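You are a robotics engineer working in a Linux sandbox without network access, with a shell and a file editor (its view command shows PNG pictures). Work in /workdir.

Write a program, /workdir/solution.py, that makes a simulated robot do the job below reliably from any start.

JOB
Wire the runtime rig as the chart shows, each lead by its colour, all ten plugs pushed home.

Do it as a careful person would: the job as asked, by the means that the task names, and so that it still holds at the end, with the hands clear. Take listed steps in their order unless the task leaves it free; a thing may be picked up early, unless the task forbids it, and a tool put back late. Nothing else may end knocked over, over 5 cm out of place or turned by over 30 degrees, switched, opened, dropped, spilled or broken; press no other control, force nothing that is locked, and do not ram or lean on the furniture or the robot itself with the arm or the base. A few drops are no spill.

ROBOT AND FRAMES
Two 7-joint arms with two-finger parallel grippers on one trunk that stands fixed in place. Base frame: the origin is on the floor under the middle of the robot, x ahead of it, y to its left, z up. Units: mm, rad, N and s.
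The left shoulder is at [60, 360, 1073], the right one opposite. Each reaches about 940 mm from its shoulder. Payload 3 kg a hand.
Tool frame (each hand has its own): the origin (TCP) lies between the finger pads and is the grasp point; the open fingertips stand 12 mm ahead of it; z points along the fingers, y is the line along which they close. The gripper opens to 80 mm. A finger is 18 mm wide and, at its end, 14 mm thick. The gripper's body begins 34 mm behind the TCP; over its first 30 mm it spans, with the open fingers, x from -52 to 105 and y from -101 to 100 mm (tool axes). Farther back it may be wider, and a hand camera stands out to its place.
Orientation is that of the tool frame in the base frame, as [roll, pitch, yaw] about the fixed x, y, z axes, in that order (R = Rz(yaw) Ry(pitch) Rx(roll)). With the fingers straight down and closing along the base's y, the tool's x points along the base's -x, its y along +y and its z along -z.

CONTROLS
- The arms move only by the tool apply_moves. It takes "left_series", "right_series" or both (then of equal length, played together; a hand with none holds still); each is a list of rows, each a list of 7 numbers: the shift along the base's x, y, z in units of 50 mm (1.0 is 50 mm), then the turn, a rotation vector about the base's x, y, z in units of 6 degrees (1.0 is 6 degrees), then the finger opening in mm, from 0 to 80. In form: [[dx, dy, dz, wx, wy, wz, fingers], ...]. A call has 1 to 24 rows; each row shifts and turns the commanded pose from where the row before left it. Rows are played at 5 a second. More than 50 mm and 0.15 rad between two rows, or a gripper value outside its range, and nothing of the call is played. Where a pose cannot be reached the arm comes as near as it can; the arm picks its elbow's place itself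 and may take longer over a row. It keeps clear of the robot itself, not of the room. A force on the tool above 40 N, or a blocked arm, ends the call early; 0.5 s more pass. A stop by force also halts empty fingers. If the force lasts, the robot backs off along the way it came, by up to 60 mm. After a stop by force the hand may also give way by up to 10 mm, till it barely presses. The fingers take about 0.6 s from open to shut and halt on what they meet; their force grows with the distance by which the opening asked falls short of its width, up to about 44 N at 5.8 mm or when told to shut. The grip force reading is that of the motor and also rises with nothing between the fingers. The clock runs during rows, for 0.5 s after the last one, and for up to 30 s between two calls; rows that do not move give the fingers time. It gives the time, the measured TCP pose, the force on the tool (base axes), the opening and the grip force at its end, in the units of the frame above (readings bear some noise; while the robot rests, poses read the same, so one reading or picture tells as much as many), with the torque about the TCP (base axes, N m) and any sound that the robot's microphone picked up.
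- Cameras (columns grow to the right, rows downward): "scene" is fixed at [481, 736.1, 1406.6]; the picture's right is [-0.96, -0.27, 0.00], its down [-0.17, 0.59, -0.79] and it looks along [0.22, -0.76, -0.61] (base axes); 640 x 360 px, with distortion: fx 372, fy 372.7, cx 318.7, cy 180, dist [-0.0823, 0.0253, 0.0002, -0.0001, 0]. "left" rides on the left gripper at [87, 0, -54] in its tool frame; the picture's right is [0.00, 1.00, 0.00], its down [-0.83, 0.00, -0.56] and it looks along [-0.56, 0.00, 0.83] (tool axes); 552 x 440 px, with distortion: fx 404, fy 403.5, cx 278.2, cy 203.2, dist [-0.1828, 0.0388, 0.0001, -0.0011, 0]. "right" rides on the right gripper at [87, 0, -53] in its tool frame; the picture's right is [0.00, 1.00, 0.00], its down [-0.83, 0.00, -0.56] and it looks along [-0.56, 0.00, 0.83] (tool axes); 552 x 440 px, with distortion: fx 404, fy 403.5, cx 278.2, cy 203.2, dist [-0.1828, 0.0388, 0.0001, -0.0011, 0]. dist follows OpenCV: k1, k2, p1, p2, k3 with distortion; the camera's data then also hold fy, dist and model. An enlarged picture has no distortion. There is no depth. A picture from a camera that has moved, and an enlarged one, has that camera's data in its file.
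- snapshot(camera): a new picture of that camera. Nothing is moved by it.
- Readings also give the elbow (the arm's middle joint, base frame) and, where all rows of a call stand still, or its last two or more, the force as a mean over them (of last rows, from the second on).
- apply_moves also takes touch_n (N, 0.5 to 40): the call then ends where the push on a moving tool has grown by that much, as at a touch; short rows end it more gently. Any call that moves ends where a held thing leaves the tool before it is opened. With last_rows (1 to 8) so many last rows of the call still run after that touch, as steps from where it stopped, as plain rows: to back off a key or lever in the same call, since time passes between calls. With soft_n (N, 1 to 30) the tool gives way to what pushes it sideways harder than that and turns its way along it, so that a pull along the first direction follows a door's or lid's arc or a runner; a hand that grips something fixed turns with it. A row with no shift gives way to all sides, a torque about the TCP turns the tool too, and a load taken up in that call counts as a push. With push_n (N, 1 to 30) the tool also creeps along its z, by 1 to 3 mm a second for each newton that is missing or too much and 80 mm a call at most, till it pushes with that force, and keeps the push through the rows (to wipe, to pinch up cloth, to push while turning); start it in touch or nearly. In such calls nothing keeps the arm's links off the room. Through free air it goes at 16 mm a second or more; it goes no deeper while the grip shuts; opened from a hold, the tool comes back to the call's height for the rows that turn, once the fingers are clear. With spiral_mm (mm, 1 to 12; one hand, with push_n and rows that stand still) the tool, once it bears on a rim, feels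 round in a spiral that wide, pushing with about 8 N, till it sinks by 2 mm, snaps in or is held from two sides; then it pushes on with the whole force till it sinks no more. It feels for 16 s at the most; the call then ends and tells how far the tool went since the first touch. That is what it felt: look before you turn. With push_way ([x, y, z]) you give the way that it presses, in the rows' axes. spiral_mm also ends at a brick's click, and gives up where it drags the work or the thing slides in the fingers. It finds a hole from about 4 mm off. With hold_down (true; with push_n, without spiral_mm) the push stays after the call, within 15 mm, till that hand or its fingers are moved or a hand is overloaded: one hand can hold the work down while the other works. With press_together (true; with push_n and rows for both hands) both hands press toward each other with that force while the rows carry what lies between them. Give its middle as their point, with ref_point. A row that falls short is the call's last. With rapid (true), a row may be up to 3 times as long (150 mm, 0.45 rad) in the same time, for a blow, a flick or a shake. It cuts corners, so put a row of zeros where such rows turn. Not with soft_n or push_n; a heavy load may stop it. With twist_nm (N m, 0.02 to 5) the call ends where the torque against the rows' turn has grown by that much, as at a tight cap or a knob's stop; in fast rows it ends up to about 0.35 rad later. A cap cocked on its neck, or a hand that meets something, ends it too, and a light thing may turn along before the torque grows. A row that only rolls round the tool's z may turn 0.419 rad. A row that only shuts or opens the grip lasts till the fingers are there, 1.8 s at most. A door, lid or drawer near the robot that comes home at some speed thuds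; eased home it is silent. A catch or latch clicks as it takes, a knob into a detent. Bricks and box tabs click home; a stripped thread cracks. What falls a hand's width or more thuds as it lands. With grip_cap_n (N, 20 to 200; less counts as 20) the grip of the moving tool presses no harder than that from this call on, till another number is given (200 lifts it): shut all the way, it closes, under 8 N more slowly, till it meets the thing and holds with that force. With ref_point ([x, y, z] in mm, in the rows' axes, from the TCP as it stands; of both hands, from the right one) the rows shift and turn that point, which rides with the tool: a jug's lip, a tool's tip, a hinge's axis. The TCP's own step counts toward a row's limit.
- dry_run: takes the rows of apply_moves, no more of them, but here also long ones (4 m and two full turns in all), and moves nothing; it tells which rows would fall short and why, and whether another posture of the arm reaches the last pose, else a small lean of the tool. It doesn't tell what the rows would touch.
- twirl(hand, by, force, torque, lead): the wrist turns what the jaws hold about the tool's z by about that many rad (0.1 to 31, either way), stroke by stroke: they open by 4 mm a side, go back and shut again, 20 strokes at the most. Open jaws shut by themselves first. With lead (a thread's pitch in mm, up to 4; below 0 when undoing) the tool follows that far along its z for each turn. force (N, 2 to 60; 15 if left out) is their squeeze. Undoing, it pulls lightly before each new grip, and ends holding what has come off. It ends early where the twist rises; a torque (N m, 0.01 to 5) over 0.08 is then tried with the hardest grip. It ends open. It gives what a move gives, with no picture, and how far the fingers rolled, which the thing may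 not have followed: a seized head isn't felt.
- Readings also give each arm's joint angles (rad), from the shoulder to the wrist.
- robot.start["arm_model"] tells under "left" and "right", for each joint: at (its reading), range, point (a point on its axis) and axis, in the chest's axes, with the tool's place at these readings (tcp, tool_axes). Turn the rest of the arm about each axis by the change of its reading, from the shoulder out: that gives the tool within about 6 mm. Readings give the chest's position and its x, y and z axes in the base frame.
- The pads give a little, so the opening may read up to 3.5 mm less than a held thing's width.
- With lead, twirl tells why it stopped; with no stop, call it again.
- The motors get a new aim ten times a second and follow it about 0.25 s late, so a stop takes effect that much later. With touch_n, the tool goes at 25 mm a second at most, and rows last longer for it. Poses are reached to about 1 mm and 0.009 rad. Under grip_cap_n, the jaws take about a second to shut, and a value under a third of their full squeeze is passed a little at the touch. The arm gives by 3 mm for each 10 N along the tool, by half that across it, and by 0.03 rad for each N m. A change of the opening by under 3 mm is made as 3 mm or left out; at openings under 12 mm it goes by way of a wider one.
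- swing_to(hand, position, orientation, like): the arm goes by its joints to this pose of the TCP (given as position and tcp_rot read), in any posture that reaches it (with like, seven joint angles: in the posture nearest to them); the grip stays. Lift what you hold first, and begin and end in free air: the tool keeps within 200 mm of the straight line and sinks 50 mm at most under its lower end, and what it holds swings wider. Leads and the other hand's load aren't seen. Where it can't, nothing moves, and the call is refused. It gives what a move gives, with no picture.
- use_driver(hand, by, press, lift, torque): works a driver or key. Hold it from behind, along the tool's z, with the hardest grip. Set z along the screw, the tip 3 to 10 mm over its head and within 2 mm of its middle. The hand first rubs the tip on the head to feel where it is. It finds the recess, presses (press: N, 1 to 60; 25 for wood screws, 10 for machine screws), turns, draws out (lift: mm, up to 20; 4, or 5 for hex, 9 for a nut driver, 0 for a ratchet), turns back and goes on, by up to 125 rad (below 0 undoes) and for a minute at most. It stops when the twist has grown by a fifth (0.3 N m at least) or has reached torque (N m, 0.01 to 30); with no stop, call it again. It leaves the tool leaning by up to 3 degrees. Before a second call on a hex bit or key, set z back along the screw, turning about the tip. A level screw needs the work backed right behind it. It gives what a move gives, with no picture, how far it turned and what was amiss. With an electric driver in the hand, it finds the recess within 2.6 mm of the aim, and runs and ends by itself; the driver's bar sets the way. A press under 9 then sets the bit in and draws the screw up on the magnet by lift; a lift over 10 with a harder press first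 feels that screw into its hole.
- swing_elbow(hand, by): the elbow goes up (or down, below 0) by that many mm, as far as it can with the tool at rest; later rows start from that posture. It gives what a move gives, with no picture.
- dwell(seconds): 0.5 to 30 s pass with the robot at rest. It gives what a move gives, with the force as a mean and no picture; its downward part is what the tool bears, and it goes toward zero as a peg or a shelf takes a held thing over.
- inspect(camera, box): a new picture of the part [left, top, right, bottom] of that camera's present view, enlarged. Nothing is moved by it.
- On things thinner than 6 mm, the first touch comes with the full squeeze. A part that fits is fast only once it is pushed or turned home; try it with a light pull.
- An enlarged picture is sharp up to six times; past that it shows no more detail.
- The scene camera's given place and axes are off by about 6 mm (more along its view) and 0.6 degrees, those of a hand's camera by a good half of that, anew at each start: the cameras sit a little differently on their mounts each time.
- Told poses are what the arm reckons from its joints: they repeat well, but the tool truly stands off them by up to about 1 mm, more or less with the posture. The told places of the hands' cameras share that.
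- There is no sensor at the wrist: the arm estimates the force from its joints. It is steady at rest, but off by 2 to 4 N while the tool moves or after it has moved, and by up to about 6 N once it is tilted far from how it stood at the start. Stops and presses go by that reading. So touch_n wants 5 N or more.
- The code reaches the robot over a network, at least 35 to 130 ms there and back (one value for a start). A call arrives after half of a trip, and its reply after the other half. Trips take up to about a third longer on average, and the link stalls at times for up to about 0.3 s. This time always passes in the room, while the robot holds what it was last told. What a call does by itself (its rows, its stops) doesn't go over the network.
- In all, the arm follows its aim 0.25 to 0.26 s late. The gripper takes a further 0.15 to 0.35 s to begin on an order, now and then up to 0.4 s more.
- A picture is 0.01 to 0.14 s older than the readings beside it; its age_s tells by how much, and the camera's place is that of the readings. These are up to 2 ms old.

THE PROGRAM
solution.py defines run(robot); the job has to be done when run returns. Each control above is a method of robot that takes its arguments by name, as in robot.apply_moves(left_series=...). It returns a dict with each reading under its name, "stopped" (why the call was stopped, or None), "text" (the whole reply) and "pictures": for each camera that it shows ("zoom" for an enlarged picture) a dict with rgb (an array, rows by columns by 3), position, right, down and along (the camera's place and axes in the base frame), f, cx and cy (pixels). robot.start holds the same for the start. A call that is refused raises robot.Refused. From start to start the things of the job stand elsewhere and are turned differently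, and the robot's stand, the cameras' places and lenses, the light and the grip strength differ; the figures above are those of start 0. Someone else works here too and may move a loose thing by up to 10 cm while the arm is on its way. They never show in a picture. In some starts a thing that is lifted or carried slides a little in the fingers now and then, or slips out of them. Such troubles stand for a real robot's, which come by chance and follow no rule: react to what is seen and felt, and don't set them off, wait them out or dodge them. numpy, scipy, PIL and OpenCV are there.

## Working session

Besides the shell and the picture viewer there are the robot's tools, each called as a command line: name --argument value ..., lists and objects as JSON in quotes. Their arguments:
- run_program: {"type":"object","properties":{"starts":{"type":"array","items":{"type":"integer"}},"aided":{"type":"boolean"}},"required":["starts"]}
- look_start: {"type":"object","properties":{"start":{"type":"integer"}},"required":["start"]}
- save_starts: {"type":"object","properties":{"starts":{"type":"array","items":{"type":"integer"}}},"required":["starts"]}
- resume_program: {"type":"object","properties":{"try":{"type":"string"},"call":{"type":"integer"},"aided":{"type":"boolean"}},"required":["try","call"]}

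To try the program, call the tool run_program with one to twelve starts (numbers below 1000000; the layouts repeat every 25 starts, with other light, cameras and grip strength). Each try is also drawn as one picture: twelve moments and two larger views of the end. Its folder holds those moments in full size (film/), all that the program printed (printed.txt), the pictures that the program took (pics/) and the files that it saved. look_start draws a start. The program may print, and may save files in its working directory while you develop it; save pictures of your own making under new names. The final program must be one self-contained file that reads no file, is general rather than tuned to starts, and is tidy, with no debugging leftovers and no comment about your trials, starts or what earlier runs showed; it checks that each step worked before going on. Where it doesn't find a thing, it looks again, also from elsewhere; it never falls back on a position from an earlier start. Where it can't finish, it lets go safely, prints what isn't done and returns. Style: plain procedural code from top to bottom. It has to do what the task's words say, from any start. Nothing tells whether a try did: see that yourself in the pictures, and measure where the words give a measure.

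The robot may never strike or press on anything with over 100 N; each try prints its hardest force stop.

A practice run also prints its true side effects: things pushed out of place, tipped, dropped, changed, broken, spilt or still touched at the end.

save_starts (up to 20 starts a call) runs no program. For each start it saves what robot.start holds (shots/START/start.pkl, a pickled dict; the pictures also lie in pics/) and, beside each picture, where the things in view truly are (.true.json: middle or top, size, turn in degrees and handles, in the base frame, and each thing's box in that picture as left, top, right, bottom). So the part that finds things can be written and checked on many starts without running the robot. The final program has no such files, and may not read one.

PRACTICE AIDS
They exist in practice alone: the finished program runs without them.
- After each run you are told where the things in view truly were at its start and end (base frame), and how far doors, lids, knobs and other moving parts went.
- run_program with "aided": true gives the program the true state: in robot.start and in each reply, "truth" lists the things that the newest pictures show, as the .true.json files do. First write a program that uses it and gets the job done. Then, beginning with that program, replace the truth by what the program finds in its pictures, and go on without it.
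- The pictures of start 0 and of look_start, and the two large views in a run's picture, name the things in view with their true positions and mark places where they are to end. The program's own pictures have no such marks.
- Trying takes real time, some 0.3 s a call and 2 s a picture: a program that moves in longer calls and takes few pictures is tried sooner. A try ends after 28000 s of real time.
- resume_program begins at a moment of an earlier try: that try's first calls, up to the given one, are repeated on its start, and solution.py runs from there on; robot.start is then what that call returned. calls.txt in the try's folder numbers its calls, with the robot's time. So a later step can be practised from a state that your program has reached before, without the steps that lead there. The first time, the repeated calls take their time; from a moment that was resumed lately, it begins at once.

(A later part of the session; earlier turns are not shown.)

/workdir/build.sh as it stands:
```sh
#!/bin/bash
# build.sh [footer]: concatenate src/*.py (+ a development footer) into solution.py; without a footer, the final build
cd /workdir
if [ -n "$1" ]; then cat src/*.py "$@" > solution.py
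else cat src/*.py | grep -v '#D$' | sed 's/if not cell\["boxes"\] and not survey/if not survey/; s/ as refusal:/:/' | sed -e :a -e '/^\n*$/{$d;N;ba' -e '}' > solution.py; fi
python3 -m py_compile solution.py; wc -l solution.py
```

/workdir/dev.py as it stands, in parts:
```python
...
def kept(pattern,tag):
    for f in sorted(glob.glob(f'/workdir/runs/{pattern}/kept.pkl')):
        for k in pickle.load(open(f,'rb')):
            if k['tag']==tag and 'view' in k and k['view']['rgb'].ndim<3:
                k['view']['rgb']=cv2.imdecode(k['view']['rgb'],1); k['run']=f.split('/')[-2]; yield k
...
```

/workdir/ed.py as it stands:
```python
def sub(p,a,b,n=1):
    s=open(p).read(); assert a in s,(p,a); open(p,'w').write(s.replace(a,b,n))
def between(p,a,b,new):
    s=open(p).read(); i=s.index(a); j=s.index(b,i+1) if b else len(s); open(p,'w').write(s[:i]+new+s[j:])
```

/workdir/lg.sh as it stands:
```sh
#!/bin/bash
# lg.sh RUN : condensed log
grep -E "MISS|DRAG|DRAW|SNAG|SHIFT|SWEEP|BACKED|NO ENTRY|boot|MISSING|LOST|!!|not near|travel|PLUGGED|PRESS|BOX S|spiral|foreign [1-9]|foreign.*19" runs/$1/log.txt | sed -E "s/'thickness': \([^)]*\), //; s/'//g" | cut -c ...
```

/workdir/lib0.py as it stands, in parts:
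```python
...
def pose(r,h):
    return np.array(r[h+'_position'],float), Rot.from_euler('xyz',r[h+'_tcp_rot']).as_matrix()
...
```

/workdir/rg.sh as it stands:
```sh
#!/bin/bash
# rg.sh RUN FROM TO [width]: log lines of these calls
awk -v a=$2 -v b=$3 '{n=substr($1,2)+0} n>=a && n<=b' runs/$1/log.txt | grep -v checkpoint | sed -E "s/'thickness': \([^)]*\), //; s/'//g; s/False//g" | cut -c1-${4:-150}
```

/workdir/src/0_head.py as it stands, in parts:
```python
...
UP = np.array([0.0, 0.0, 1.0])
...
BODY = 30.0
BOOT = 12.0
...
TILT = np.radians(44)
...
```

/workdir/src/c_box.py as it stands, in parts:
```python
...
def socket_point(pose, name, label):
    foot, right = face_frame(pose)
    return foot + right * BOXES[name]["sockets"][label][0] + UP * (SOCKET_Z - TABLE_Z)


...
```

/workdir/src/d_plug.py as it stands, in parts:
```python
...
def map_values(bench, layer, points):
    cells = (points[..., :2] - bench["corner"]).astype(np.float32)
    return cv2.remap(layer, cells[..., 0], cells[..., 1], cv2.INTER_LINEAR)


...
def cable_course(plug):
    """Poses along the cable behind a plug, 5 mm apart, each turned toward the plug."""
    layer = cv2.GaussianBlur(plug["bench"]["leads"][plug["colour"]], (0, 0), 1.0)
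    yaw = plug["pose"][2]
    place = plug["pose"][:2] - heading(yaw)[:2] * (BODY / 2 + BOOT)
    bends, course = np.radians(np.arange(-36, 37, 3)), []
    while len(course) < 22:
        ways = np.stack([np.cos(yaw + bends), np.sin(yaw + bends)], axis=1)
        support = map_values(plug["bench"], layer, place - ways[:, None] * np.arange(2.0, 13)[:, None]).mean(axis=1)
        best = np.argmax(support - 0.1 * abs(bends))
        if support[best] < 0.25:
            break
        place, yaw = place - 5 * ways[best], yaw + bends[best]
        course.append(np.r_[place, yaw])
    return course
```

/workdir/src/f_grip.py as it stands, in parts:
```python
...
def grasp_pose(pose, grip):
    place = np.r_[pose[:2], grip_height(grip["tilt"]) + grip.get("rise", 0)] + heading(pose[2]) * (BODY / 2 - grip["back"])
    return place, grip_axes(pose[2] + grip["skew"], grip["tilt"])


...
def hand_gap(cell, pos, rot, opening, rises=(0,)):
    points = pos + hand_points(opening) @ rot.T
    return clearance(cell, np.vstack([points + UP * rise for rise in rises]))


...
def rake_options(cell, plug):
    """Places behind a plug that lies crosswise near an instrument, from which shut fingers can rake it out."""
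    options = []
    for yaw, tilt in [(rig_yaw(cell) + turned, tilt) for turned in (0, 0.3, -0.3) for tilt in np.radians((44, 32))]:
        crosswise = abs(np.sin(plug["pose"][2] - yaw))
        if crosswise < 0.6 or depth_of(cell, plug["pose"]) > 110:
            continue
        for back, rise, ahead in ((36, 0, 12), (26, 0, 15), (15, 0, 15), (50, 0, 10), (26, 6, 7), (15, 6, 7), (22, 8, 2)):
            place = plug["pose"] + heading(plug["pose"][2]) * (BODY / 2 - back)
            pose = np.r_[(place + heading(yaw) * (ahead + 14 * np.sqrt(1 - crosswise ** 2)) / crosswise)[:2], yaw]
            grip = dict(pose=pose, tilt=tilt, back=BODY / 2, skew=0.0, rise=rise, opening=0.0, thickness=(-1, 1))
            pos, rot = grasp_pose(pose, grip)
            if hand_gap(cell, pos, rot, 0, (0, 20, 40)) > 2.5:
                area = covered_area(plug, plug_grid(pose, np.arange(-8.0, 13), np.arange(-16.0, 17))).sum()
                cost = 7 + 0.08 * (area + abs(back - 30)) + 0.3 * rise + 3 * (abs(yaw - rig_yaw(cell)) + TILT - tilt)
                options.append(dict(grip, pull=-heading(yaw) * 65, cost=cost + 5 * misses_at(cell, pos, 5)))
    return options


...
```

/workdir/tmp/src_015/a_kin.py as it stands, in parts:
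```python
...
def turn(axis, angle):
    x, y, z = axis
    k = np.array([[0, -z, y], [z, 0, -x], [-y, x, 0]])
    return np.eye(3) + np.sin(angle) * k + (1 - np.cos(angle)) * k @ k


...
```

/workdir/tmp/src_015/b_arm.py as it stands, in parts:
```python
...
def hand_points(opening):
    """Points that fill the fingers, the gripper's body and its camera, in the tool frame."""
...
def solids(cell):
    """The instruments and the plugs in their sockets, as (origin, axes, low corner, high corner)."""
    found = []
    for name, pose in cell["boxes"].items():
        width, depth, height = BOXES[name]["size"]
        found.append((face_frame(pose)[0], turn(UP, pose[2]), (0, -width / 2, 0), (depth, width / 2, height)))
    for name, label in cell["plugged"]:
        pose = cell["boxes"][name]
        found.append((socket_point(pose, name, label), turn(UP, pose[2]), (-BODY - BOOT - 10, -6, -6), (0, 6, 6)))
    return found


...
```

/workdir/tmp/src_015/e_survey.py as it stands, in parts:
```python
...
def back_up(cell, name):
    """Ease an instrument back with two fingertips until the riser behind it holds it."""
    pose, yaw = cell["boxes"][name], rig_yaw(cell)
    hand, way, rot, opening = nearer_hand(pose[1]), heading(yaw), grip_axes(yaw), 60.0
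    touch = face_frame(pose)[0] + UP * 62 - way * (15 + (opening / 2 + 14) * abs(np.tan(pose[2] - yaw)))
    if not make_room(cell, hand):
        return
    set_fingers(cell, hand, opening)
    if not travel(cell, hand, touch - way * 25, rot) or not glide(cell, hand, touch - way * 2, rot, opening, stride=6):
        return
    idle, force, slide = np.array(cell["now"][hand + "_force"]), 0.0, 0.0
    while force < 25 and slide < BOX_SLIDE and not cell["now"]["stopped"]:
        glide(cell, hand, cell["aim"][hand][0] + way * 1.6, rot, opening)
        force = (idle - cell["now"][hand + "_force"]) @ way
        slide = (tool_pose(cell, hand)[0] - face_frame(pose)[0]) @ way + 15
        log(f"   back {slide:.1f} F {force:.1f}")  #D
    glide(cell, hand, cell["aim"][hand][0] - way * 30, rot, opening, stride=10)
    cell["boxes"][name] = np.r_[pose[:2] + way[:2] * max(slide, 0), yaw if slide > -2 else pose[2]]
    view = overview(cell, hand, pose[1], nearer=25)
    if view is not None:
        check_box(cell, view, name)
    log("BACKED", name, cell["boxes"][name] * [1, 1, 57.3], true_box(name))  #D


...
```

```bash
cd /workdir && cat > t19.py <<'EOF'
from dev import *
import dev; dev.log=lambda *a: None
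k=[k for k in kept('015_start7','seek') if k['call']==266][0]; cell=k['cell']
print({n:p*[1,1,57.3] for n,p in cell['boxes'].items()})
for tilt in (50,44,32):
  for x in (765,758,752,745):
    out=[]
    for rise in (0,6,8):
      for yaw in (0,.3,-.3):
        g=dict(tilt=np.radians(tilt),back=15,skew=0,rise=rise); pos,rot=grasp_pose(np.r_[x,52,yaw],g)
        out.append(round(hand_gap(cell,pos,rot,0,(0,20,40)),1))
    print(tilt,x,np.array(out))
g=dict(tilt=TILT,back=15,skew=0,rise=6); pos,rot=grasp_pose(np.r_[757,52,0],g); H=hand_points(0); P=pos+H@rot.T
for o,ax,lo,hi in solids(cell):
    l=(P-o)@ax; d=np.linalg.norm(l-np.clip(l,lo,hi),axis=1)
    if d.min()<8: print(o,d.min(),H[d.argmin()],P[d.argmin()])
EOF
python3 t19.py
```

```text
{'supply': array([792.35, 284.45,   0.14]), 'driver': array([791.63, 120.48,  -0.14]), 'sphere': array([770.75, -64.42,  -2.79]), 'logger': array([ 791.01, -233.32,   -0.2 ])}
50 765 [0. 0. 0. 0. 0. 0. 0. 0. 0.]
50 758 [0. 0. 0. 0. 0. 0. 0. 0. 0.]
50 752 [0. 0. 0. 0. 0. 0. 0. 0. 0.]
50 745 [0.  0.  0.  2.3 0.  0.9 2.3 0.  0.9]
44 765 [0. 0. 0. 0. 0. 0. 0. 0. 0.]
44 758 [0. 0. 0. 0. 0. 0. 0. 0. 0.]
44 752 [0.  0.  0.  0.  0.  0.  0.1 0.  0. ]
44 745 [0.  0.  0.  0.  0.  0.  0.5 0.  0.5]
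32 765 [0. 0. 0. 0. 0. 0. 0. 0. 0.]
32 758 [0. 0. 0. 0. 0. 0. 0. 0. 0.]
32 752 [0. 0. 0. 0. 0. 0. 0. 0. 0.]
32 745 [0.  0.  0.  2.8 0.  1.3 2.8 0.  1.3]
[791.63 120.48 782.  ] 5.488139854298993 [ 10.   -63.12 -34.  ] [740.58 115.12 793.49]
[773.38 -10.48 782.  ] 0.0 [-10.    63.12 -34.  ] [726.19 -11.12 779.59]
```

View /workdir/tmp/a.png

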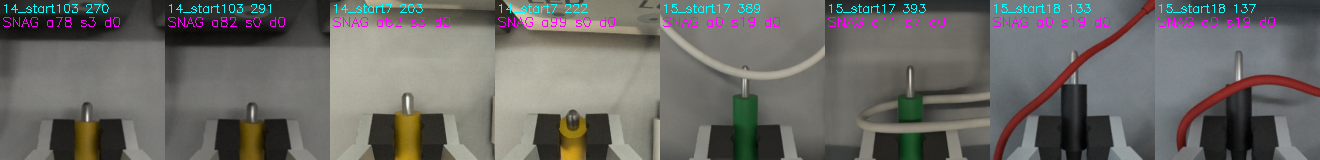

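```bash
cd /workdir && python3 - <<'EOF'
from ed import *
between('src/d_plug.py','    bends, course =',None,'''    bends, course, covered = np.radians(np.arange(-36, 37, 3)), [], 0
    while len(course) < 28 and covered < 4:
        ways = np.stack([np.cos(yaw + bends), np.sin(yaw + bends)], axis=1)
        support = map_values(plug["bench"], layer, place - ways[:, None] * np.arange(2.0, 13)[:, None]).mean(axis=1)
        best = np.argmax(support - 0.1 * abs(bends))
        covered = covered + 1 if support[best] < 0.25 else 0
        place, yaw = place - 5 * ways[best], yaw + bends[best]
        course.append(np.r_[place, yaw])
    return course[:len(course) - covered]


''')
sub('src/b_arm.py','''        found.append((socket_point(pose, name, label), turn(UP, pose[2]), (-BODY - BOOT - 10, -6, -6), (0, 6, 6)))''',
'''        found += [(socket_point(pose, name, label), turn(UP, pose[2]), (-length, -radius, -radius), (0, radius, radius))
                  for length, radius in ((BODY, 6), (BODY + BOOT + 10, 4))]''')
sub('src/f_grip.py','for tilt in np.radians((44, 32))]:','for tilt in np.radians((44, 33, 22))]:')
EOF
python3 t12.py 015_start7:266 014_start7:281 015_start7:147
```

```text
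015_start7:266 ('driver', 'LED OUT') 0.0 [750.41  43.08 -86.8 ] 
  grip None 
  shift None 
  drag {'tilt': 0.38, 'back': 167.0, 'skew': 0.0, 'cost': 19.33, 'pull': [-32.8, -94.47, -0.0], 'hand': 'left'} 10.3
014_start7:281 ('driver', 'LED OUT') 0.0 [742.11  83.38 -62.06] 
  grip None 
  shift None 
  drag {'tilt': 0.77, 'back': 15.0, 'skew': 0.0, 'rise': 6, 'pull': [-65.0, 0.32, -0.0], 'cost': 10.01, 'hand': 'left'} 10.9
015_start7:147 ('supply', 'OUT -') 0.0 [733.46 216.62 -46.83] 
  grip {'tilt': 0.77, 'back': 20, 'skew': 0.56, 'cost': 8.43, 'hand': 'left'} 
  shift {'tilt': 0.77, 'back': 15, 'skew': 0.7, 'cost': 10.58, 'hand': 'left'} 
  drag {'tilt': 0.77, 'back': 15.0, 'skew': 0.0, 'rise': 6, 'pull': [-65.0, 0.19, -0.0], 'cost': 10.01, 'hand': 'left'} 10.2
```

```bash
cd /workdir && ./rg.sh 015_start7 14 28 200 | cut -c1-230; ./build.sh foot/dev.py
```

```text
[14] calibrated 36 1.11 {supply: ([790.7, 284. ,  0.1]), driver: ([791.1, 117.8,  0.1]), sphere: ([771. , -64.1, -2.8]), logger: ([ 791. , -233.3,  -0.2])}
[19]   back -2.9 F 1.0
[20]   back -2.8 F 4.0
[21]   back -2.5 F 9.8
[22]   back -2.3 F 12.7
[23]   back -2.1 F 16.0
[24]   back -1.9 F 19.2
[25] !! STOP apply_moves stopped in row 1 (right hand): the force on the tool passed its limit at 40 N (the readings are from after the stop); th
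[25]   back -0.4 F 2.5
[28] BACKED sphere [772. -64.3 -2.8] [([771.1, -62.8, -3. ])]
1575 solution.py
```

```bash
cd /workdir && for f in runs/01[45]_*/log.txt; do awk -v r=$(basename $(dirname $f)) '/  back /{s=s" "int($5)} /BACKED/{print r,$3,s; s=""}' $f; done | cut -c1-170
```

```text
014_start100 logger  2 7 12 11 11 13 12 13 14 0
014_start100 supply  4 12 20 0
014_start100 driver  2 8 8 9 11 7 8 18 18 26 32
014_start100 sphere  2 8 14 15 24 23 28
014_start103 logger  0 5 9 7 7 8 8 8 7 8 9 7 12 16 17 20 26 33
014_start103 sphere  0 2 9 14 13 14 13 14 12 14 14 14 13 14 14 14 19 25 30
014_start5 driver  5 12 11 11 10 11 14 16 30
014_start5 supply  2 9 15 20 18 -1
014_start7 sphere  3 10 18 2
015_start14 driver  0 2 5 9 9 8 10 10 9 9 9 12 9 9 9 10 14 19 23 28
015_start16 logger  0 3 5 9 9 10 9 11 10 6 6 7 9 8 8 8 9 7 10 11 16 19 22 28
015_start17 driver  0 0 3 5 10 12 8 9 8 8 8 7 9 8 10 11 14 20 20 25
015_start7 sphere  1 4 9 12 16 19 2
```

```bash
cd /workdir && sed -i 's/while force < 25 and slide/while force < 18 and slide/' src/e_survey.py && ./build.sh foot/dev.py
```

```text
1575 solution.py
```

run_program --starts '[7,15,18,19,20,21,22,23,24,2]' --aided true

```text
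start 7: the program ran to its end; ended at 749 s after 516 calls; force stops 0; side effects: none; picture: runs/018_start7/film.png
truly, at the start (base frame, mm): black lead middle [581.0, 145.0, 744.0]; black plug middle [669.0, 200.0, 746.0], turned -77.0 degrees; black plug middle [684.0, 135.0, 746.0], turned -76.0 degrees; red lead middle [593.0, 332.0, 743.0]; red plug middle [697.0, 341.0, 746.0], turned -103.0 degrees; red plug middle [681.0, 277.0, 746.0], turned -103.0 degrees; yellow lead middle [570.0, 80.0, 744.0]; yellow plug middle [669.0, 60.0, 746.0], turned -120.0 degrees; yellow plug middle [635.0, 3.0, 746.0], turned -121.0 degrees; green lead middle [524.0, -246.0, 742.0]; green plug middle [602.0, -178.0, 746.0], turned -68.0 degrees; green plug middle [627.0, -240.0, 746.0], turned -68.0 degrees; white lead middle [607.0, -89.0, 743.0]; white plug middle [707.0, -66.0, 746.0], turned -96.0 degrees; white plug middle [700.0, -132.0, 746.0], turned -96.0 degrees
truly, at the end (base frame, mm): black lead middle [694.0, 211.0, 766.0]; black plug middle [778.0, 311.0, 782.0], turned -89.0 degrees; black plug middle [779.0, 118.0, 782.0], turned -90.0 degrees; red lead middle [683.0, 213.0, 761.0]; red plug middle [777.0, 255.0, 782.0], turned -90.0 degrees; red plug middle [779.0, 172.0, 782.0], turned -90.0 degrees; yellow lead middle [684.0, 30.0, 762.0]; yellow plug middle [776.0, 63.0, 781.0], turned -90.0 degrees; yellow plug middle [776.0, -14.0, 782.0], turned -90.0 degrees; green lead middle [686.0, -135.0, 766.0]; green plug middle [778.0, -67.0, 782.0], turned -91.0 degrees; green plug middle [778.0, -203.0, 782.0], turned -90.0 degrees; white lead middle [686.0, -191.0, 765.0]; white plug middle [776.0, -122.0, 782.0], turned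 -90.0 degrees; white plug middle [778.0, -259.0, 782.0], turned -91.0 degrees; runtime logger middle [851.0, -231.0, 795.0], turned -90.0 degrees

start 15: the program ran to its end; ended at 618 s after 384 calls; force stops 0; side effects: none; picture: runs/018_start15/film.png
truly, at the start (base frame, mm): black lead middle [605.0, 44.0, 743.0]; black plug middle [707.0, 65.0, 746.0], turned -97.0 degrees; black plug middle [698.0, 0.0, 746.0], turned -97.0 degrees; red lead middle [612.0, 139.0, 743.0]; red plug middle [698.0, 197.0, 746.0], turned -75.0 degrees; red plug middle [716.0, 133.0, 746.0], turned -75.0 degrees; yellow lead middle [609.0, -145.0, 743.0]; yellow plug middle [696.0, -95.0, 746.0], turned -79.0 degrees; yellow plug middle [708.0, -159.0, 746.0], turned -79.0 degrees; green lead middle [570.0, -345.0, 743.0]; green plug middle [671.0, -327.0, 746.0], turned -99.0 degrees; green plug middle [661.0, -392.0, 746.0], turned -99.0 degrees; white lead middle [522.0, -137.0, 743.0]; white plug middle [625.0, -132.0, 746.0], turned -106.0 degrees; white plug middle [607.0, -195.0, 746.0], turned -106.0 degrees; runtime logger middle [850.0, -382.0, 795.0], turned -90.0 degrees
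truly, at the end (base frame, mm): black lead middle [693.0, 63.0, 767.0]; black plug middle [778.0, 161.0, 782.0], turned -89.0 degrees; black plug middle [779.0, -32.0, 782.0], turned -91.0 degrees; red lead middle [683.0, 64.0, 763.0]; red plug middle [778.0, 105.0, 782.0], turned -90.0 degrees; red plug middle [779.0, 22.0, 782.0], turned -90.0 degrees; yellow lead middle [682.0, -125.0, 764.0]; yellow plug middle [775.0, -86.0, 782.0], turned -90.0 degrees; yellow plug middle [775.0, -163.0, 782.0], turned -90.0 degrees; green lead middle [685.0, -290.0, 766.0]; green plug middle [777.0, -217.0, 782.0], turned -89.0 degrees; green plug middle [777.0, -354.0, 782.0], turned -90.0 degrees; white lead middle [697.0, -311.0, 770.0]; white plug middle [776.0, -271.0, 782.0], turned -90.0 degrees; white plug middle [777.0, -410.0, 782.0], turned -91.0 degrees; alcohol bottle cap middle [825.0, 515.0, 894.0], turned -80.0 degrees

start 18: the program ran to its end; ended at 654 s after 407 calls; force stops 0; side effects: none; picture: runs/018_start18/film.png
truly, at the start (base frame, mm): black lead middle [579.0, 7.0, 743.0]; black plug middle [666.0, 63.0, 746.0], turned -76.0 degrees; black plug middle [682.0, -1.0, 746.0], turned -76.0 degrees; red lead middle [559.0, 126.0, 743.0]; red plug middle [645.0, 184.0, 746.0], turned -74.0 degrees; red plug middle [663.0, 121.0, 746.0], turned -74.0 degrees; yellow lead middle [576.0, -140.0, 743.0]; yellow plug middle [651.0, -71.0, 746.0], turned -66.0 degrees; yellow plug middle [677.0, -132.0, 746.0], turned -66.0 degrees; green lead middle [612.0, -399.0, 743.0]; green plug middle [709.0, -366.0, 746.0], turned -90.0 degrees; green plug middle [709.0, -432.0, 746.0], turned -90.0 degrees; white lead middle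 [588.0, -298.0, 743.0]; white plug middle [670.0, -237.0, 746.0], turned -72.0 degrees; white plug middle [691.0, -300.0, 746.0], turned -72.0 degrees
truly, at the end (base frame, mm): black lead middle [688.0, 59.0, 765.0]; black plug middle [770.0, 155.0, 782.0], turned -86.0 degrees; black plug middle [778.0, -32.0, 782.0], turned -91.0 degrees; red lead middle [679.0, 55.0, 765.0]; red plug middle [773.0, 99.0, 782.0], turned -86.0 degrees; red plug middle [778.0, 22.0, 782.0], turned -90.0 degrees; yellow lead middle [681.0, -124.0, 765.0]; yellow plug middle [774.0, -86.0, 782.0], turned -91.0 degrees; yellow plug middle [774.0, -163.0, 782.0], turned -90.0 degrees; green lead middle [686.0, -290.0, 764.0]; green plug middle [776.0, -217.0, 782.0], turned -90.0 degrees; green plug middle [777.0, -354.0, 782.0], turned -89.0 degrees; white lead middle [694.0, -324.0, 764.0]; white plug middle [777.0, -271.0, 782.0], turned -90.0 degrees; white plug middle [777.0, -409.0, 782.0], turned -91.0 degrees; runtime logger middle [851.0, -382.0, 795.0], turned -90.0 degrees

start 19: the program ran to its end; ended at 870 s after 503 calls; force stops 0; side effects: none; picture: runs/018_start19/film.png
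truly, at the start (base frame, mm): black lead middle [538.0, 132.0, 744.0]; black plug middle [637.0, 166.0, 746.0], turned -94.0 degrees; black plug middle [633.0, 101.0, 746.0], turned -94.0 degrees; red lead middle [434.0, 123.0, 743.0]; red plug middle [522.0, 180.0, 746.0], turned -76.0 degrees; red plug middle [538.0, 116.0, 746.0], turned -76.0 degrees; yellow lead middle [508.0, 40.0, 743.0]; yellow plug middle [609.0, 28.0, 746.0], turned -116.0 degrees; yellow plug middle [580.0, -31.0, 746.0], turned -116.0 degrees; green lead middle [413.0, -255.0, 742.0]; green plug middle [516.0, -247.0, 746.0], turned -105.0 degrees; green plug middle [499.0, -311.0, 746.0], turned -104.0 degrees; white lead middle [467.0, -81.0, 743.0]; white plug middle [569.0, -93.0, 746.0], turned -116.0 degrees; white plug middle [540.0, -153.0, 746.0], turned -116.0 degrees; runtime logger middle [715.0, -281.0, 795.0], turned -91.0 degrees
truly, at the end (base frame, mm): black lead middle [593.0, 160.0, 770.0]; black plug middle [677.0, 260.0, 782.0], turned -89.0 degrees; black plug middle [678.0, 67.0, 782.0], turned -90.0 degrees; red lead middle [582.0, 162.0, 764.0]; red plug middle [678.0, 205.0, 782.0], turned -90.0 degrees; red plug middle [678.0, 121.0, 782.0], turned -90.0 degrees; yellow lead middle [582.0, -24.0, 763.0]; yellow plug middle [675.0, 13.0, 782.0], turned -89.0 degrees; yellow plug middle [675.0, -62.0, 782.0], turned -91.0 degrees; green lead middle [586.0, -185.0, 766.0]; green plug middle [677.0, -116.0, 782.0], turned -91.0 degrees; green plug middle [678.0, -254.0, 782.0], turned -90.0 degrees; white lead middle [586.0, -240.0, 765.0]; white plug middle [677.0, -170.0, 782.0], turned -90.0 degrees; white plug middle [676.0, -310.0, 782.0], turned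 -90.0 degrees; runtime logger middle [751.0, -282.0, 795.0], turned -90.0 degrees

start 20: the program ran to its end; ended at 717 s after 427 calls; force stops 0; side effects: none; picture: runs/018_start20/film.png
truly, at the start (base frame, mm): black lead middle [539.0, 126.0, 744.0]; black plug middle [639.0, 97.0, 746.0], turned -123.0 degrees; black plug middle [601.0, 43.0, 746.0], turned -125.0 degrees; red lead middle [532.0, 204.0, 744.0]; red plug middle [624.0, 253.0, 746.0], turned -81.0 degrees; red plug middle [634.0, 189.0, 746.0], turned -80.0 degrees; yellow lead middle [544.0, -72.0, 743.0]; yellow plug middle [643.0, -50.0, 746.0], turned -96.0 degrees; yellow plug middle [635.0, -115.0, 746.0], turned -96.0 degrees; green lead middle [531.0, -314.0, 743.0]; green plug middle [630.0, -284.0, 746.0], turned -92.0 degrees; green plug middle [627.0, -350.0, 746.0], turned -92.0 degrees; white lead middle [571.0, -184.0, 743.0]; white plug middle [667.0, -147.0, 746.0], turned -88.0 degrees; white plug middle [669.0, -213.0, 746.0], turned -88.0 degrees; runtime logger middle [800.0, -332.0, 795.0], turned -90.0 degrees
truly, at the end (base frame, mm): black lead middle [634.0, 115.0, 771.0]; black plug middle [706.0, 219.0, 782.0], turned -89.0 degrees; black plug middle [729.0, 18.0, 782.0], turned -90.0 degrees; red lead middle [623.0, 109.0, 764.0]; red plug middle [707.0, 163.0, 782.0], turned -90.0 degrees; red plug middle [729.0, 72.0, 782.0], turned -90.0 degrees; yellow lead middle [632.0, -73.0, 764.0]; yellow plug middle [725.0, -36.0, 782.0], turned -91.0 degrees; yellow plug middle [725.0, -113.0, 782.0], turned -90.0 degrees; green lead middle [637.0, -246.0, 766.0]; green plug middle [727.0, -167.0, 782.0], turned -89.0 degrees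; green plug middle [728.0, -303.0, 782.0], turned -91.0 degrees; white lead middle [640.0, -269.0, 767.0]; white plug middle [727.0, -221.0, 782.0], turned -91.0 degrees; white plug middle [726.0, -359.0, 782.0], turned -92.0 degrees; runtime logger middle [801.0, -332.0, 795.0], turned -90.0 degrees

start 21: the program ran to its end; ended at 705 s after 454 calls; force stops 0; side effects: none; picture: runs/018_start21/film.png
truly, at the start (base frame, mm): black lead middle [527.0, 207.0, 743.0]; black plug middle [631.0, 208.0, 746.0], turned -108.0 degrees; black plug middle [610.0, 145.0, 746.0], turned -108.0 degrees; red lead middle [556.0, 349.0, 743.0]; red plug middle [660.0, 355.0, 746.0], turned -105.0 degrees; red plug middle [643.0, 292.0, 746.0], turned -105.0 degrees; yellow lead middle [528.0, -19.0, 743.0]; yellow plug middle [609.0, 41.0, 746.0], turned -73.0 degrees; yellow plug middle [629.0, -23.0, 746.0], turned -73.0 degrees; green lead middle [528.0, -289.0, 743.0]; green plug middle [590.0, -208.0, 746.0], turned -56.0 degrees; green plug middle [627.0, -263.0, 746.0], turned -56.0 degrees; white lead middle [590.0, -97.0, 743.0]; white plug middle [687.0, -63.0, 746.0], turned -89.0 degrees; white plug middle [688.0, -129.0, 746.0], turned -89.0 degrees; runtime logger middle [768.0, -233.0, 795.0], turned -90.0 degrees
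truly, at the end (base frame, mm): black lead middle [643.0, 213.0, 768.0]; black plug middle [728.0, 311.0, 782.0], turned -90.0 degrees; black plug middle [728.0, 117.0, 782.0], turned -90.0 degrees; red lead middle [631.0, 212.0, 763.0]; red plug middle [727.0, 255.0, 782.0], turned -90.0 degrees; red plug middle [727.0, 171.0, 782.0], turned -89.0 degrees; yellow lead middle [632.0, 25.0, 764.0]; yellow plug middle [725.0, 62.0, 782.0], turned -88.0 degrees; green lead middle [636.0, -143.0, 769.0]; green plug middle [727.0, -66.0, 781.0], turned -91.0 degrees; green plug middle [727.0, -205.0, 782.0], turned -90.0 degrees; white lead middle [647.0, -162.0, 773.0]; white plug middle [727.0, -120.0, 782.0], turned -90.0 degrees; white plug middle [727.0, -261.0, 782.0], turned -91.0 degrees; runtime logger middle [801.0, -233.0, 795.0], turned -90.0 degrees; alcohol bottle cap middle [775.0, 665.0, 894.0], turned -80.0 degrees

start 22: the program ran to its end; ended at 45 s after 12 calls; force stops 0; side effects: none; picture: runs/018_start22/film.png
truly, at the start (base frame, mm): black lead middle [612.0, 84.0, 743.0]; black plug middle [716.0, 88.0, 746.0], turned -107.0 degrees; black plug middle [697.0, 24.0, 746.0], turned -107.0 degrees; red lead middle [615.0, 214.0, 743.0]; red plug middle [719.0, 222.0, 746.0], turned -104.0 degrees; red plug middle [703.0, 158.0, 746.0], turned -104.0 degrees; yellow lead middle [643.0, -97.0, 743.0]; yellow plug middle [734.0, -56.0, 746.0], turned -82.0 degrees; yellow plug middle [743.0, -122.0, 746.0], turned -82.0 degrees; green lead middle [567.0, -323.0, 743.0]; green plug middle [668.0, -305.0, 746.0], turned -99.0 degrees; green plug middle [658.0, -370.0, 746.0], turned -99.0 degrees; white lead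 middle [563.0, -207.0, 743.0]; white plug middle [639.0, -137.0, 746.0], turned -66.0 degrees; white plug middle [665.0, -198.0, 746.0], turned -66.0 degrees; runtime logger middle [845.0, -335.0, 795.0], turned -86.0 degrees
truly, at the end (base frame, mm): black lead middle [612.0, 84.0, 743.0]; black plug middle [716.0, 88.0, 746.0], turned -107.0 degrees; black plug middle [697.0, 24.0, 746.0], turned -107.0 degrees; red lead middle [615.0, 214.0, 743.0]; red plug middle [719.0, 222.0, 746.0], turned -104.0 degrees; red plug middle [703.0, 158.0, 746.0], turned -104.0 degrees; yellow lead middle [643.0, -97.0, 743.0]; yellow plug middle [734.0, -56.0, 746.0], turned -82.0 degrees; yellow plug middle [743.0, -122.0, 746.0], turned -82.0 degrees; green lead middle [567.0, -323.0, 743.0]; green plug middle [668.0, -305.0, 746.0], turned -99.0 degrees; green plug middle [658.0, -370.0, 746.0], turned -99.0 degrees; white lead middle [563.0, -207.0, 743.0]; white plug middle [639.0, -137.0, 746.0], turned -66.0 degrees; white plug middle [665.0, -198.0, 746.0], turned -66.0 degrees; runtime logger middle [845.0, -335.0, 795.0], turned -86.0 degrees
Nothing is wired: the instruments were not found.

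start 23: the program ran to its end; ended at 655 s after 432 calls; force stops 0; side effects: none; picture: runs/018_start23/film.png
truly, at the start (base frame, mm): black lead middle [586.0, 215.0, 743.0]; black plug middle [690.0, 217.0, 746.0], turned -107.0 degrees; black plug middle [670.0, 154.0, 746.0], turned -107.0 degrees; red lead middle [621.0, 326.0, 743.0]; red plug middle [709.0, 382.0, 746.0], turned -76.0 degrees; red plug middle [725.0, 318.0, 746.0], turned -76.0 degrees; yellow lead middle [569.0, 24.0, 743.0]; yellow plug middle [660.0, 69.0, 746.0], turned -83.0 degrees; yellow plug middle [668.0, 3.0, 746.0], turned -83.0 degrees; green lead middle [535.0, -142.0, 743.0]; green plug middle [628.0, -96.0, 746.0], turned -83.0 degrees; green plug middle [636.0, -162.0, 746.0], turned -83.0 degrees; white lead middle [640.0, -74.0, 745.0]; white plug middle [743.0, -82.0, 746.0], turned -115.0 degrees; white plug middle [715.0, -141.0, 746.0], turned -115.0 degrees; runtime logger middle [823.0, -240.0, 795.0], turned -96.0 degrees
truly, at the end (base frame, mm): black lead middle [692.0, 212.0, 767.0]; black plug middle [777.0, 307.0, 782.0], turned -88.0 degrees; black plug middle [778.0, 117.0, 782.0], turned -90.0 degrees; red lead middle [683.0, 218.0, 764.0]; red plug middle [779.0, 251.0, 782.0], turned -88.0 degrees; red plug middle [777.0, 171.0, 782.0], turned -90.0 degrees; yellow lead middle [681.0, 25.0, 765.0]; yellow plug middle [775.0, 63.0, 782.0], turned -90.0 degrees; yellow plug middle [775.0, -13.0, 782.0], turned -90.0 degrees; green lead middle [686.0, -140.0, 767.0]; green plug middle [776.0, -67.0, 782.0], turned -90.0 degrees; green plug middle [777.0, -214.0, 782.0], turned -91.0 degrees; white lead middle [687.0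, -198.0, 766.0]; white plug middle [777.0, -121.0, 782.0], turned -90.0 degrees; white plug middle [777.0, -270.0, 782.0], turned -91.0 degrees; runtime logger middle [851.0, -242.0, 795.0], turned -90.0 degrees

start 24: the program ran to its end; ended at 628 s after 407 calls; force stops 0; side effects: none; picture: runs/018_start24/film.png
truly, at the start (base frame, mm): black lead middle [543.0, 166.0, 743.0]; black plug middle [645.0, 147.0, 746.0], turned -119.0 degrees; black plug middle [613.0, 89.0, 746.0], turned -119.0 degrees; red lead middle [586.0, 238.0, 743.0]; red plug middle [687.0, 261.0, 746.0], turned -96.0 degrees; red plug middle [680.0, 195.0, 746.0], turned -96.0 degrees; yellow lead middle [511.0, -31.0, 743.0]; yellow plug middle [592.0, 29.0, 746.0], turned -72.0 degrees; yellow plug middle [612.0, -34.0, 746.0], turned -72.0 degrees; green lead middle [479.0, -174.0, 742.0]; green plug middle [581.0, -165.0, 746.0], turned -104.0 degrees; green plug middle [565.0, -229.0, 746.0], turned -104.0 degrees; white lead middle [568.0, -133.0, 744.0]; white plug middle [670.0, -115.0, 746.0], turned -105.0 degrees; white plug middle [653.0, -179.0, 746.0], turned -105.0 degrees; runtime logger middle [782.0, -284.0, 795.0], turned -91.0 degrees
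truly, at the end (base frame, mm): black lead middle [643.0, 163.0, 767.0]; black plug middle [727.0, 261.0, 782.0], turned -89.0 degrees; black plug middle [728.0, 67.0, 782.0], turned -90.0 degrees; red lead middle [632.0, 163.0, 763.0]; red plug middle [727.0, 205.0, 782.0], turned -90.0 degrees; red plug middle [727.0, 121.0, 782.0], turned -90.0 degrees; yellow lead middle [632.0, -26.0, 763.0]; yellow plug middle [725.0, 13.0, 782.0], turned -90.0 degrees; yellow plug middle [724.0, -64.0, 781.0], turned -90.0 degrees; green lead middle [636.0, -186.0, 768.0]; green plug middle [728.0, -118.0, 782.0], turned -90.0 degrees; green plug middle [728.0, -256.0, 782.0], turned -90.0 degrees; white lead middle [638.0, -250.0, 767.0]; white plug middle [728.0, -172.0, 782.0], turned -89.0 degrees; white plug middle [728.0, -312.0, 782.0], turned -90.0 degrees; runtime logger middle [801.0, -284.0, 795.0], turned -90.0 degrees

start 2: the program ran to its end; ended at 948 s after 509 calls; force stops 0; side effects: none; picture: runs/018_start2/film.png
truly, at the start (base frame, mm): black lead middle [634.0, 113.0, 745.0]; black plug middle [732.0, 156.0, 746.0], turned -86.0 degrees; black plug middle [731.0, 90.0, 746.0], turned -83.0 degrees; red lead middle [526.0, 191.0, 742.0]; red plug middle [618.0, 240.0, 746.0], turned -81.0 degrees; red plug middle [628.0, 175.0, 746.0], turned -81.0 degrees; yellow lead middle [573.0, 54.0, 744.0]; yellow plug middle [670.0, 32.0, 747.0], turned -124.0 degrees; yellow plug middle [644.0, -16.0, 746.0], turned -115.0 degrees; green lead middle [600.0, -235.0, 743.0]; green plug middle [699.0, -207.0, 746.0], turned -93.0 degrees; green plug middle [695.0, -273.0, 746.0], turned -93.0 degrees; white lead middle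 [585.0, -119.0, 743.0]; white plug middle [686.0, -103.0, 746.0], turned -100.0 degrees; white plug middle [675.0, -168.0, 746.0], turned -100.0 degrees; bench supply middle [857.0, 291.0, 795.0], turned -82.0 degrees
truly, at the end (base frame, mm): black lead middle [683.0, 206.0, 766.0]; black plug middle [757.0, 304.0, 782.0], turned -81.0 degrees; black plug middle [779.0, 117.0, 782.0], turned -90.0 degrees; red lead middle [677.0, 198.0, 761.0]; red plug middle [765.0, 248.0, 782.0], turned -82.0 degrees; red plug middle [778.0, 171.0, 782.0], turned -90.0 degrees; yellow lead middle [682.0, 22.0, 763.0]; yellow plug middle [775.0, 62.0, 782.0], turned -88.0 degrees; yellow plug middle [773.0, -13.0, 782.0], turned -90.0 degrees; green lead middle [687.0, -139.0, 763.0]; green plug middle [776.0, -67.0, 782.0], turned -90.0 degrees; green plug middle [777.0, -205.0, 782.0], turned -89.0 degrees; white lead middle [697.0, -175.0, 764.0]; white plug middle [777.0, -121.0, 782.0], turned -90.0 degrees; white plug middle [777.0, -260.0, 782.0], turned -90.0 degrees; runtime logger middle [851.0, -232.0, 795.0], turned -90.0 degrees
```

```bash
cd /workdir; cp -r src tmp/src_018
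cat runs/018_start22/log.txt | cut -c1-200; for s in 7 15 18 19 20 21 23 24 2; do echo "== $s"; ./lg.sh 018_start$s 135 | grep -v PLUGGED | sed -E 's/opening: [0-9.]+, //; s/tilt/t/; s/, aim.*//'; done
```

```text
[2] face supply 0.9126132760206092 [-0.5 -0.5 -0.5]
[2] face driver 0.8791894513824028 [-0.4 -0.4 -0.4]
[4] face sphere 0.8763028547243038 [-0.5 -0.7 -0.8]
[4] face logger 0.9139833570556168 [ 0.1 -0.4 -0.8]
[6] face logger 0.8997792264302972 [ 0.1 -0.4 -0.9]
[8] face logger 0.9054297000752902 [ 0.2 -0.4 -0.8]
[10] face logger 0.9129815768908441 [ 0.2 -0.4 -0.8]
[12] face logger 0.9035427123728198 [ 0.2 -0.4 -0.8]
== 7
[43] BACKED sphere [790.9 -68.6  0. ] [([791., -68.,  0.])]
[157] DRAW 9.0
[223] DRAG yellow [[740.2, 84.6, -60.2, 86.7]] {t: 0.0, back: 137.0, skew: 0.0, cost: 10.38, pull: [-59.0, -81.0], ha
[234] MISS
[244] DRAW 12.0
[308] PRESS (logger, CH 2)
[314] boot 5.1 [1.4, 1.4, 2.7]
[369] DRAW 6.0
[433] PRESS (sphere, LUX)
[439] boot 4.9 [0.4, 0.2, 1.5]
[455] PRESS (sphere, LUX)
[461] boot 5.4 [1.1, 0.8, 0.5]
[483] PRESS (sphere, LUX)
[489] boot 5.7 [0.4, 2.6, 1.6]
== 15
[16] SHIFT black [[696.6, -0.0, -7.5, 78.0]] {t: 0.77, back: 15.0, skew: 0.0, cost: 0.63, hand: right
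[246] SWEEP [((42.022572580836766), -44), ((75.78585928021597), -40), ((90.48104693550611), 44)]
[284] DRAW 17.0
[313] SWEEP [((93.9875287942691), 44), ((108.79762680813626), 40), ((130.86905091085808), 36)]
== 18
[89] SWEEP [((13.200007533833777), 44), ((67.17374893666793), -8), ((69.81430620757763), 40)]
[127] SWEEP [((6.4394829827085225), -20), ((7.200017018342793), -24), ((8.400019589735543), -28)]
[222] SHIFT green [[707.5, -430.0, 0.0, 89.1]] {t: 0.77, back: 15.0, skew: 0.0, cost: 1.29, hand: right
[339] DRAG green [[734.9, -448.2, -60.5, 85.2]] {t: 0.77, back: 15.0, skew: 0.0, rise: 0.0, pull: [-62.0, -19.0], cost
[350] MISS
[352] DRAG green [[719.9, -452.8, -67.2, 85.2]] {t: 0.77, back: 15.0, skew: 0.0, rise: 0.0, pull: [-65.0, 0.0], cost: 
[363] MISS
== 19
[52] BACKED logger [ 689.2 -282.3  -0.2] [([ 691., -282.,  0.])]
[55] SHIFT black [[629.6, 100.4, -4.2, 76.8]] {t: 0.77, back: 15.0, skew: 0.0, cost: 0.78, hand: left
[311] !! STOP apply_moves stopped in row 3 (right hand): the arm was blocked; the commanded pose is now the measured one
[311] not near [-1.1 1.4 23.3] [0.6, -0.2, -1.3] stopped in row 3 (right hand): the arm was blocked; the commanded pose is now the meas
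[313] MISS
[320] !! STOP apply_moves stopped in row 3 (right hand): the arm was blocked (forearm on something outside); the commanded pose is now 
[320] not near [-6.2 4.7 15.1] [-0.7, 0.4, -2.1] stopped in row 3 (right hand): the arm was blocked (forearm on something outside); the
[322] MISS
[331] !! STOP apply_moves stopped in row 3 (right hand): the arm was blocked (forearm on something outside); the commanded pose is now 
[331] not near [-0.7 2.9 27.6] [0.2, 2.0, 2.3] stopped in row 3 (right hand): the arm was blocked (forearm on something outside); the c
[333] MISS
[339] SHIFT white [[575.3, -110.5, 68.4, 64.1]] {t: 0.77, back: 15.0, skew: 0.0, cost: 0.83, hand: right
[352] !! STOP swing_to stopped (right hand): the arm was blocked (forearm on something outside); the commanded pose is now the measured
[352] travel failed right [ 588.9 -130.2 830. ] [577.4 -99.5 821.1] stopped (right hand): the arm was blocked (forearm on something out
[352] MISS
[353] !! STOP apply_moves stopped in row 4 (right hand): the arm was blocked; the commanded pose is now the measured one
[356] !! STOP apply_moves stopped in row 2 (right hand): the arm was blocked (forearm on something outside); the commanded pose is now 
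[404] SHIFT green [[511.7, -246.8, 165.3, 68.2]] {t: 0.0, back: 15.0, skew: 3.14, cost: 9.54, hand: left
[406] travel refused left [ 511.7 -246.8 808.2] it found no way there; nothing moved
[406] MISS
[454] !! STOP apply_moves stopped in row 2 (right hand): the arm was blocked (forearm on something outside); the commanded pose is now 
[458] !! STOP apply_moves stopped in row 2 (right hand): the arm was blocked; the commanded pose is now the measured one
[458] MISS
== 20
[16] SHIFT black [[637.3, 98.0, -33.0, 78.1]] {t: 0.77, back: 15.0, skew: 0.0, cost: 1.3, hand: left
[34] SHIFT black [[635.9, 81.0, -33.2, 74.3]] {t: 0.77, back: 15.0, skew: 0.0, cost: 1.21, hand: left
[52] SHIFT black [[635.9, 97.8, -25.1, 78.5]] {t: 0.77, back: 15.0, skew: 0.0, cost: 1.1, hand: left
[165]   spiral [ 5.3 3.3 -1.1] 
[184] SWEEP [((7.200055900157562), 24), ((7.591629157512138), 20), ((8.40003333017723), 28)]
[192] DRAW 34.0
[209]   spiral [10.8 -2.1 -1.7] it sank and bears again, or is held from two sides; the commanded pose is now th
[354] SWEEP [((91.40337291714934), -44), ((97.73512170960836), -8), ((97.77663219328504), -4)]
== 21
[48] BACKED logger [ 739.1 -234.6  -0.4] [([ 741., -233.,  0.])]
[326] DRAW 2.0
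[333] foreign 9.25 [np.int32(19)]
[333] SNAGGED
[336] DRAW 20
[339] !! STOP apply_moves stopped in row 2 (right hand): the arm was blocked; the commanded pose is now the measured one
[339] MISS
[350] !! STOP apply_moves stopped in row 2 (right hand): the arm was blocked; the commanded pose is now the measured one
[354] MISS
[375] MISS
[380] SWEEP [((6.167248731597842), 12), ((7.432950136902022), 16), ((7.482861715084727), 24)]
[402]   spiral [ 4.7 -1.2 0. ]  it sank and bears again, or is held from two sides; the commanded pose is now t
[421] DRAW 10.0
== 23
[47] BACKED logger [ 791. -243.6  -0.1] [([ 791., -242.,  0.])]
[361] DRAW 7.0
[393] PRESS (supply, OUT +)
[399] boot 4.9 [-1.9, -0.5, -1.3]
== 24
[40] BACKED logger [ 740.4 -284.4  -0. ] [([ 741., -284.,  0.])]
[43] SHIFT black [[642.2, 148.0, -29.3, 79.3]] {t: 0.77, back: 15.0, skew: 0.0, cost: 1.06, hand: left
[375] DRAW 2.0
== 2
[16] SHIFT black [[729.2, 155.9, 4.1, 77.3]] {t: 0.77, back: 15.0, skew: 0.0, cost: 0.78, hand: left
[19] MISS
[21] SHIFT black [[729.9, 155.7, 4.1, 77.3]] {t: 0.77, back: 4.0, skew: 0.0, cost: 1.66, hand: left
[24] MISS
[26] SHIFT black [[729.8, 155.8, 4.0, 77.9]] {t: 0.77, back: 26.0, skew: 0.0, cost: 1.67, hand: left
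[152] DRAW 1.0
[215] SWEEP [((2.8673490883224924), -8), ((3.851406277508262), -12), ((4.969568656468423), -16)]
[223] MISS
[228] MISS
[233] MISS
[241] DRAG yellow [[741.7, 123.3, -37.3, 76.8]] {t: 0.0, back: 122.0, skew: 0.0, cost: 10.57, pull: [-42.0, -56.0], h
[252] MISS
[259] SWEEP [((9.600055195739793), -32), ((10.800054607598245), -36), ((12.00005220277325), -40)]
[267] DRAW 25.0
[292] SHIFT green [[693.3, -273.0, -3.2, 88.9]] {t: 0.77, back: 15.0, skew: 0.0, cost: 0.89, hand: right
[351] MISS
[361] MISS
[371] MISS
[373] DRAG white [[703.2, -194.1, -30.6, 75.1]] {t: 0.0, back: 62.0, skew: 0.0, cost: 4.66, pull: [-70.0, 6.0], hand:
[384] MISS
[394] DRAW 7.0
[457] DRAG green [[728.1, -303.1, -62.3, 85.2]] {t: 0.77, back: 15.0, skew: 0.0, rise: 0.0, pull: [-65.0, -0.0], cost:
[468] MISS
```

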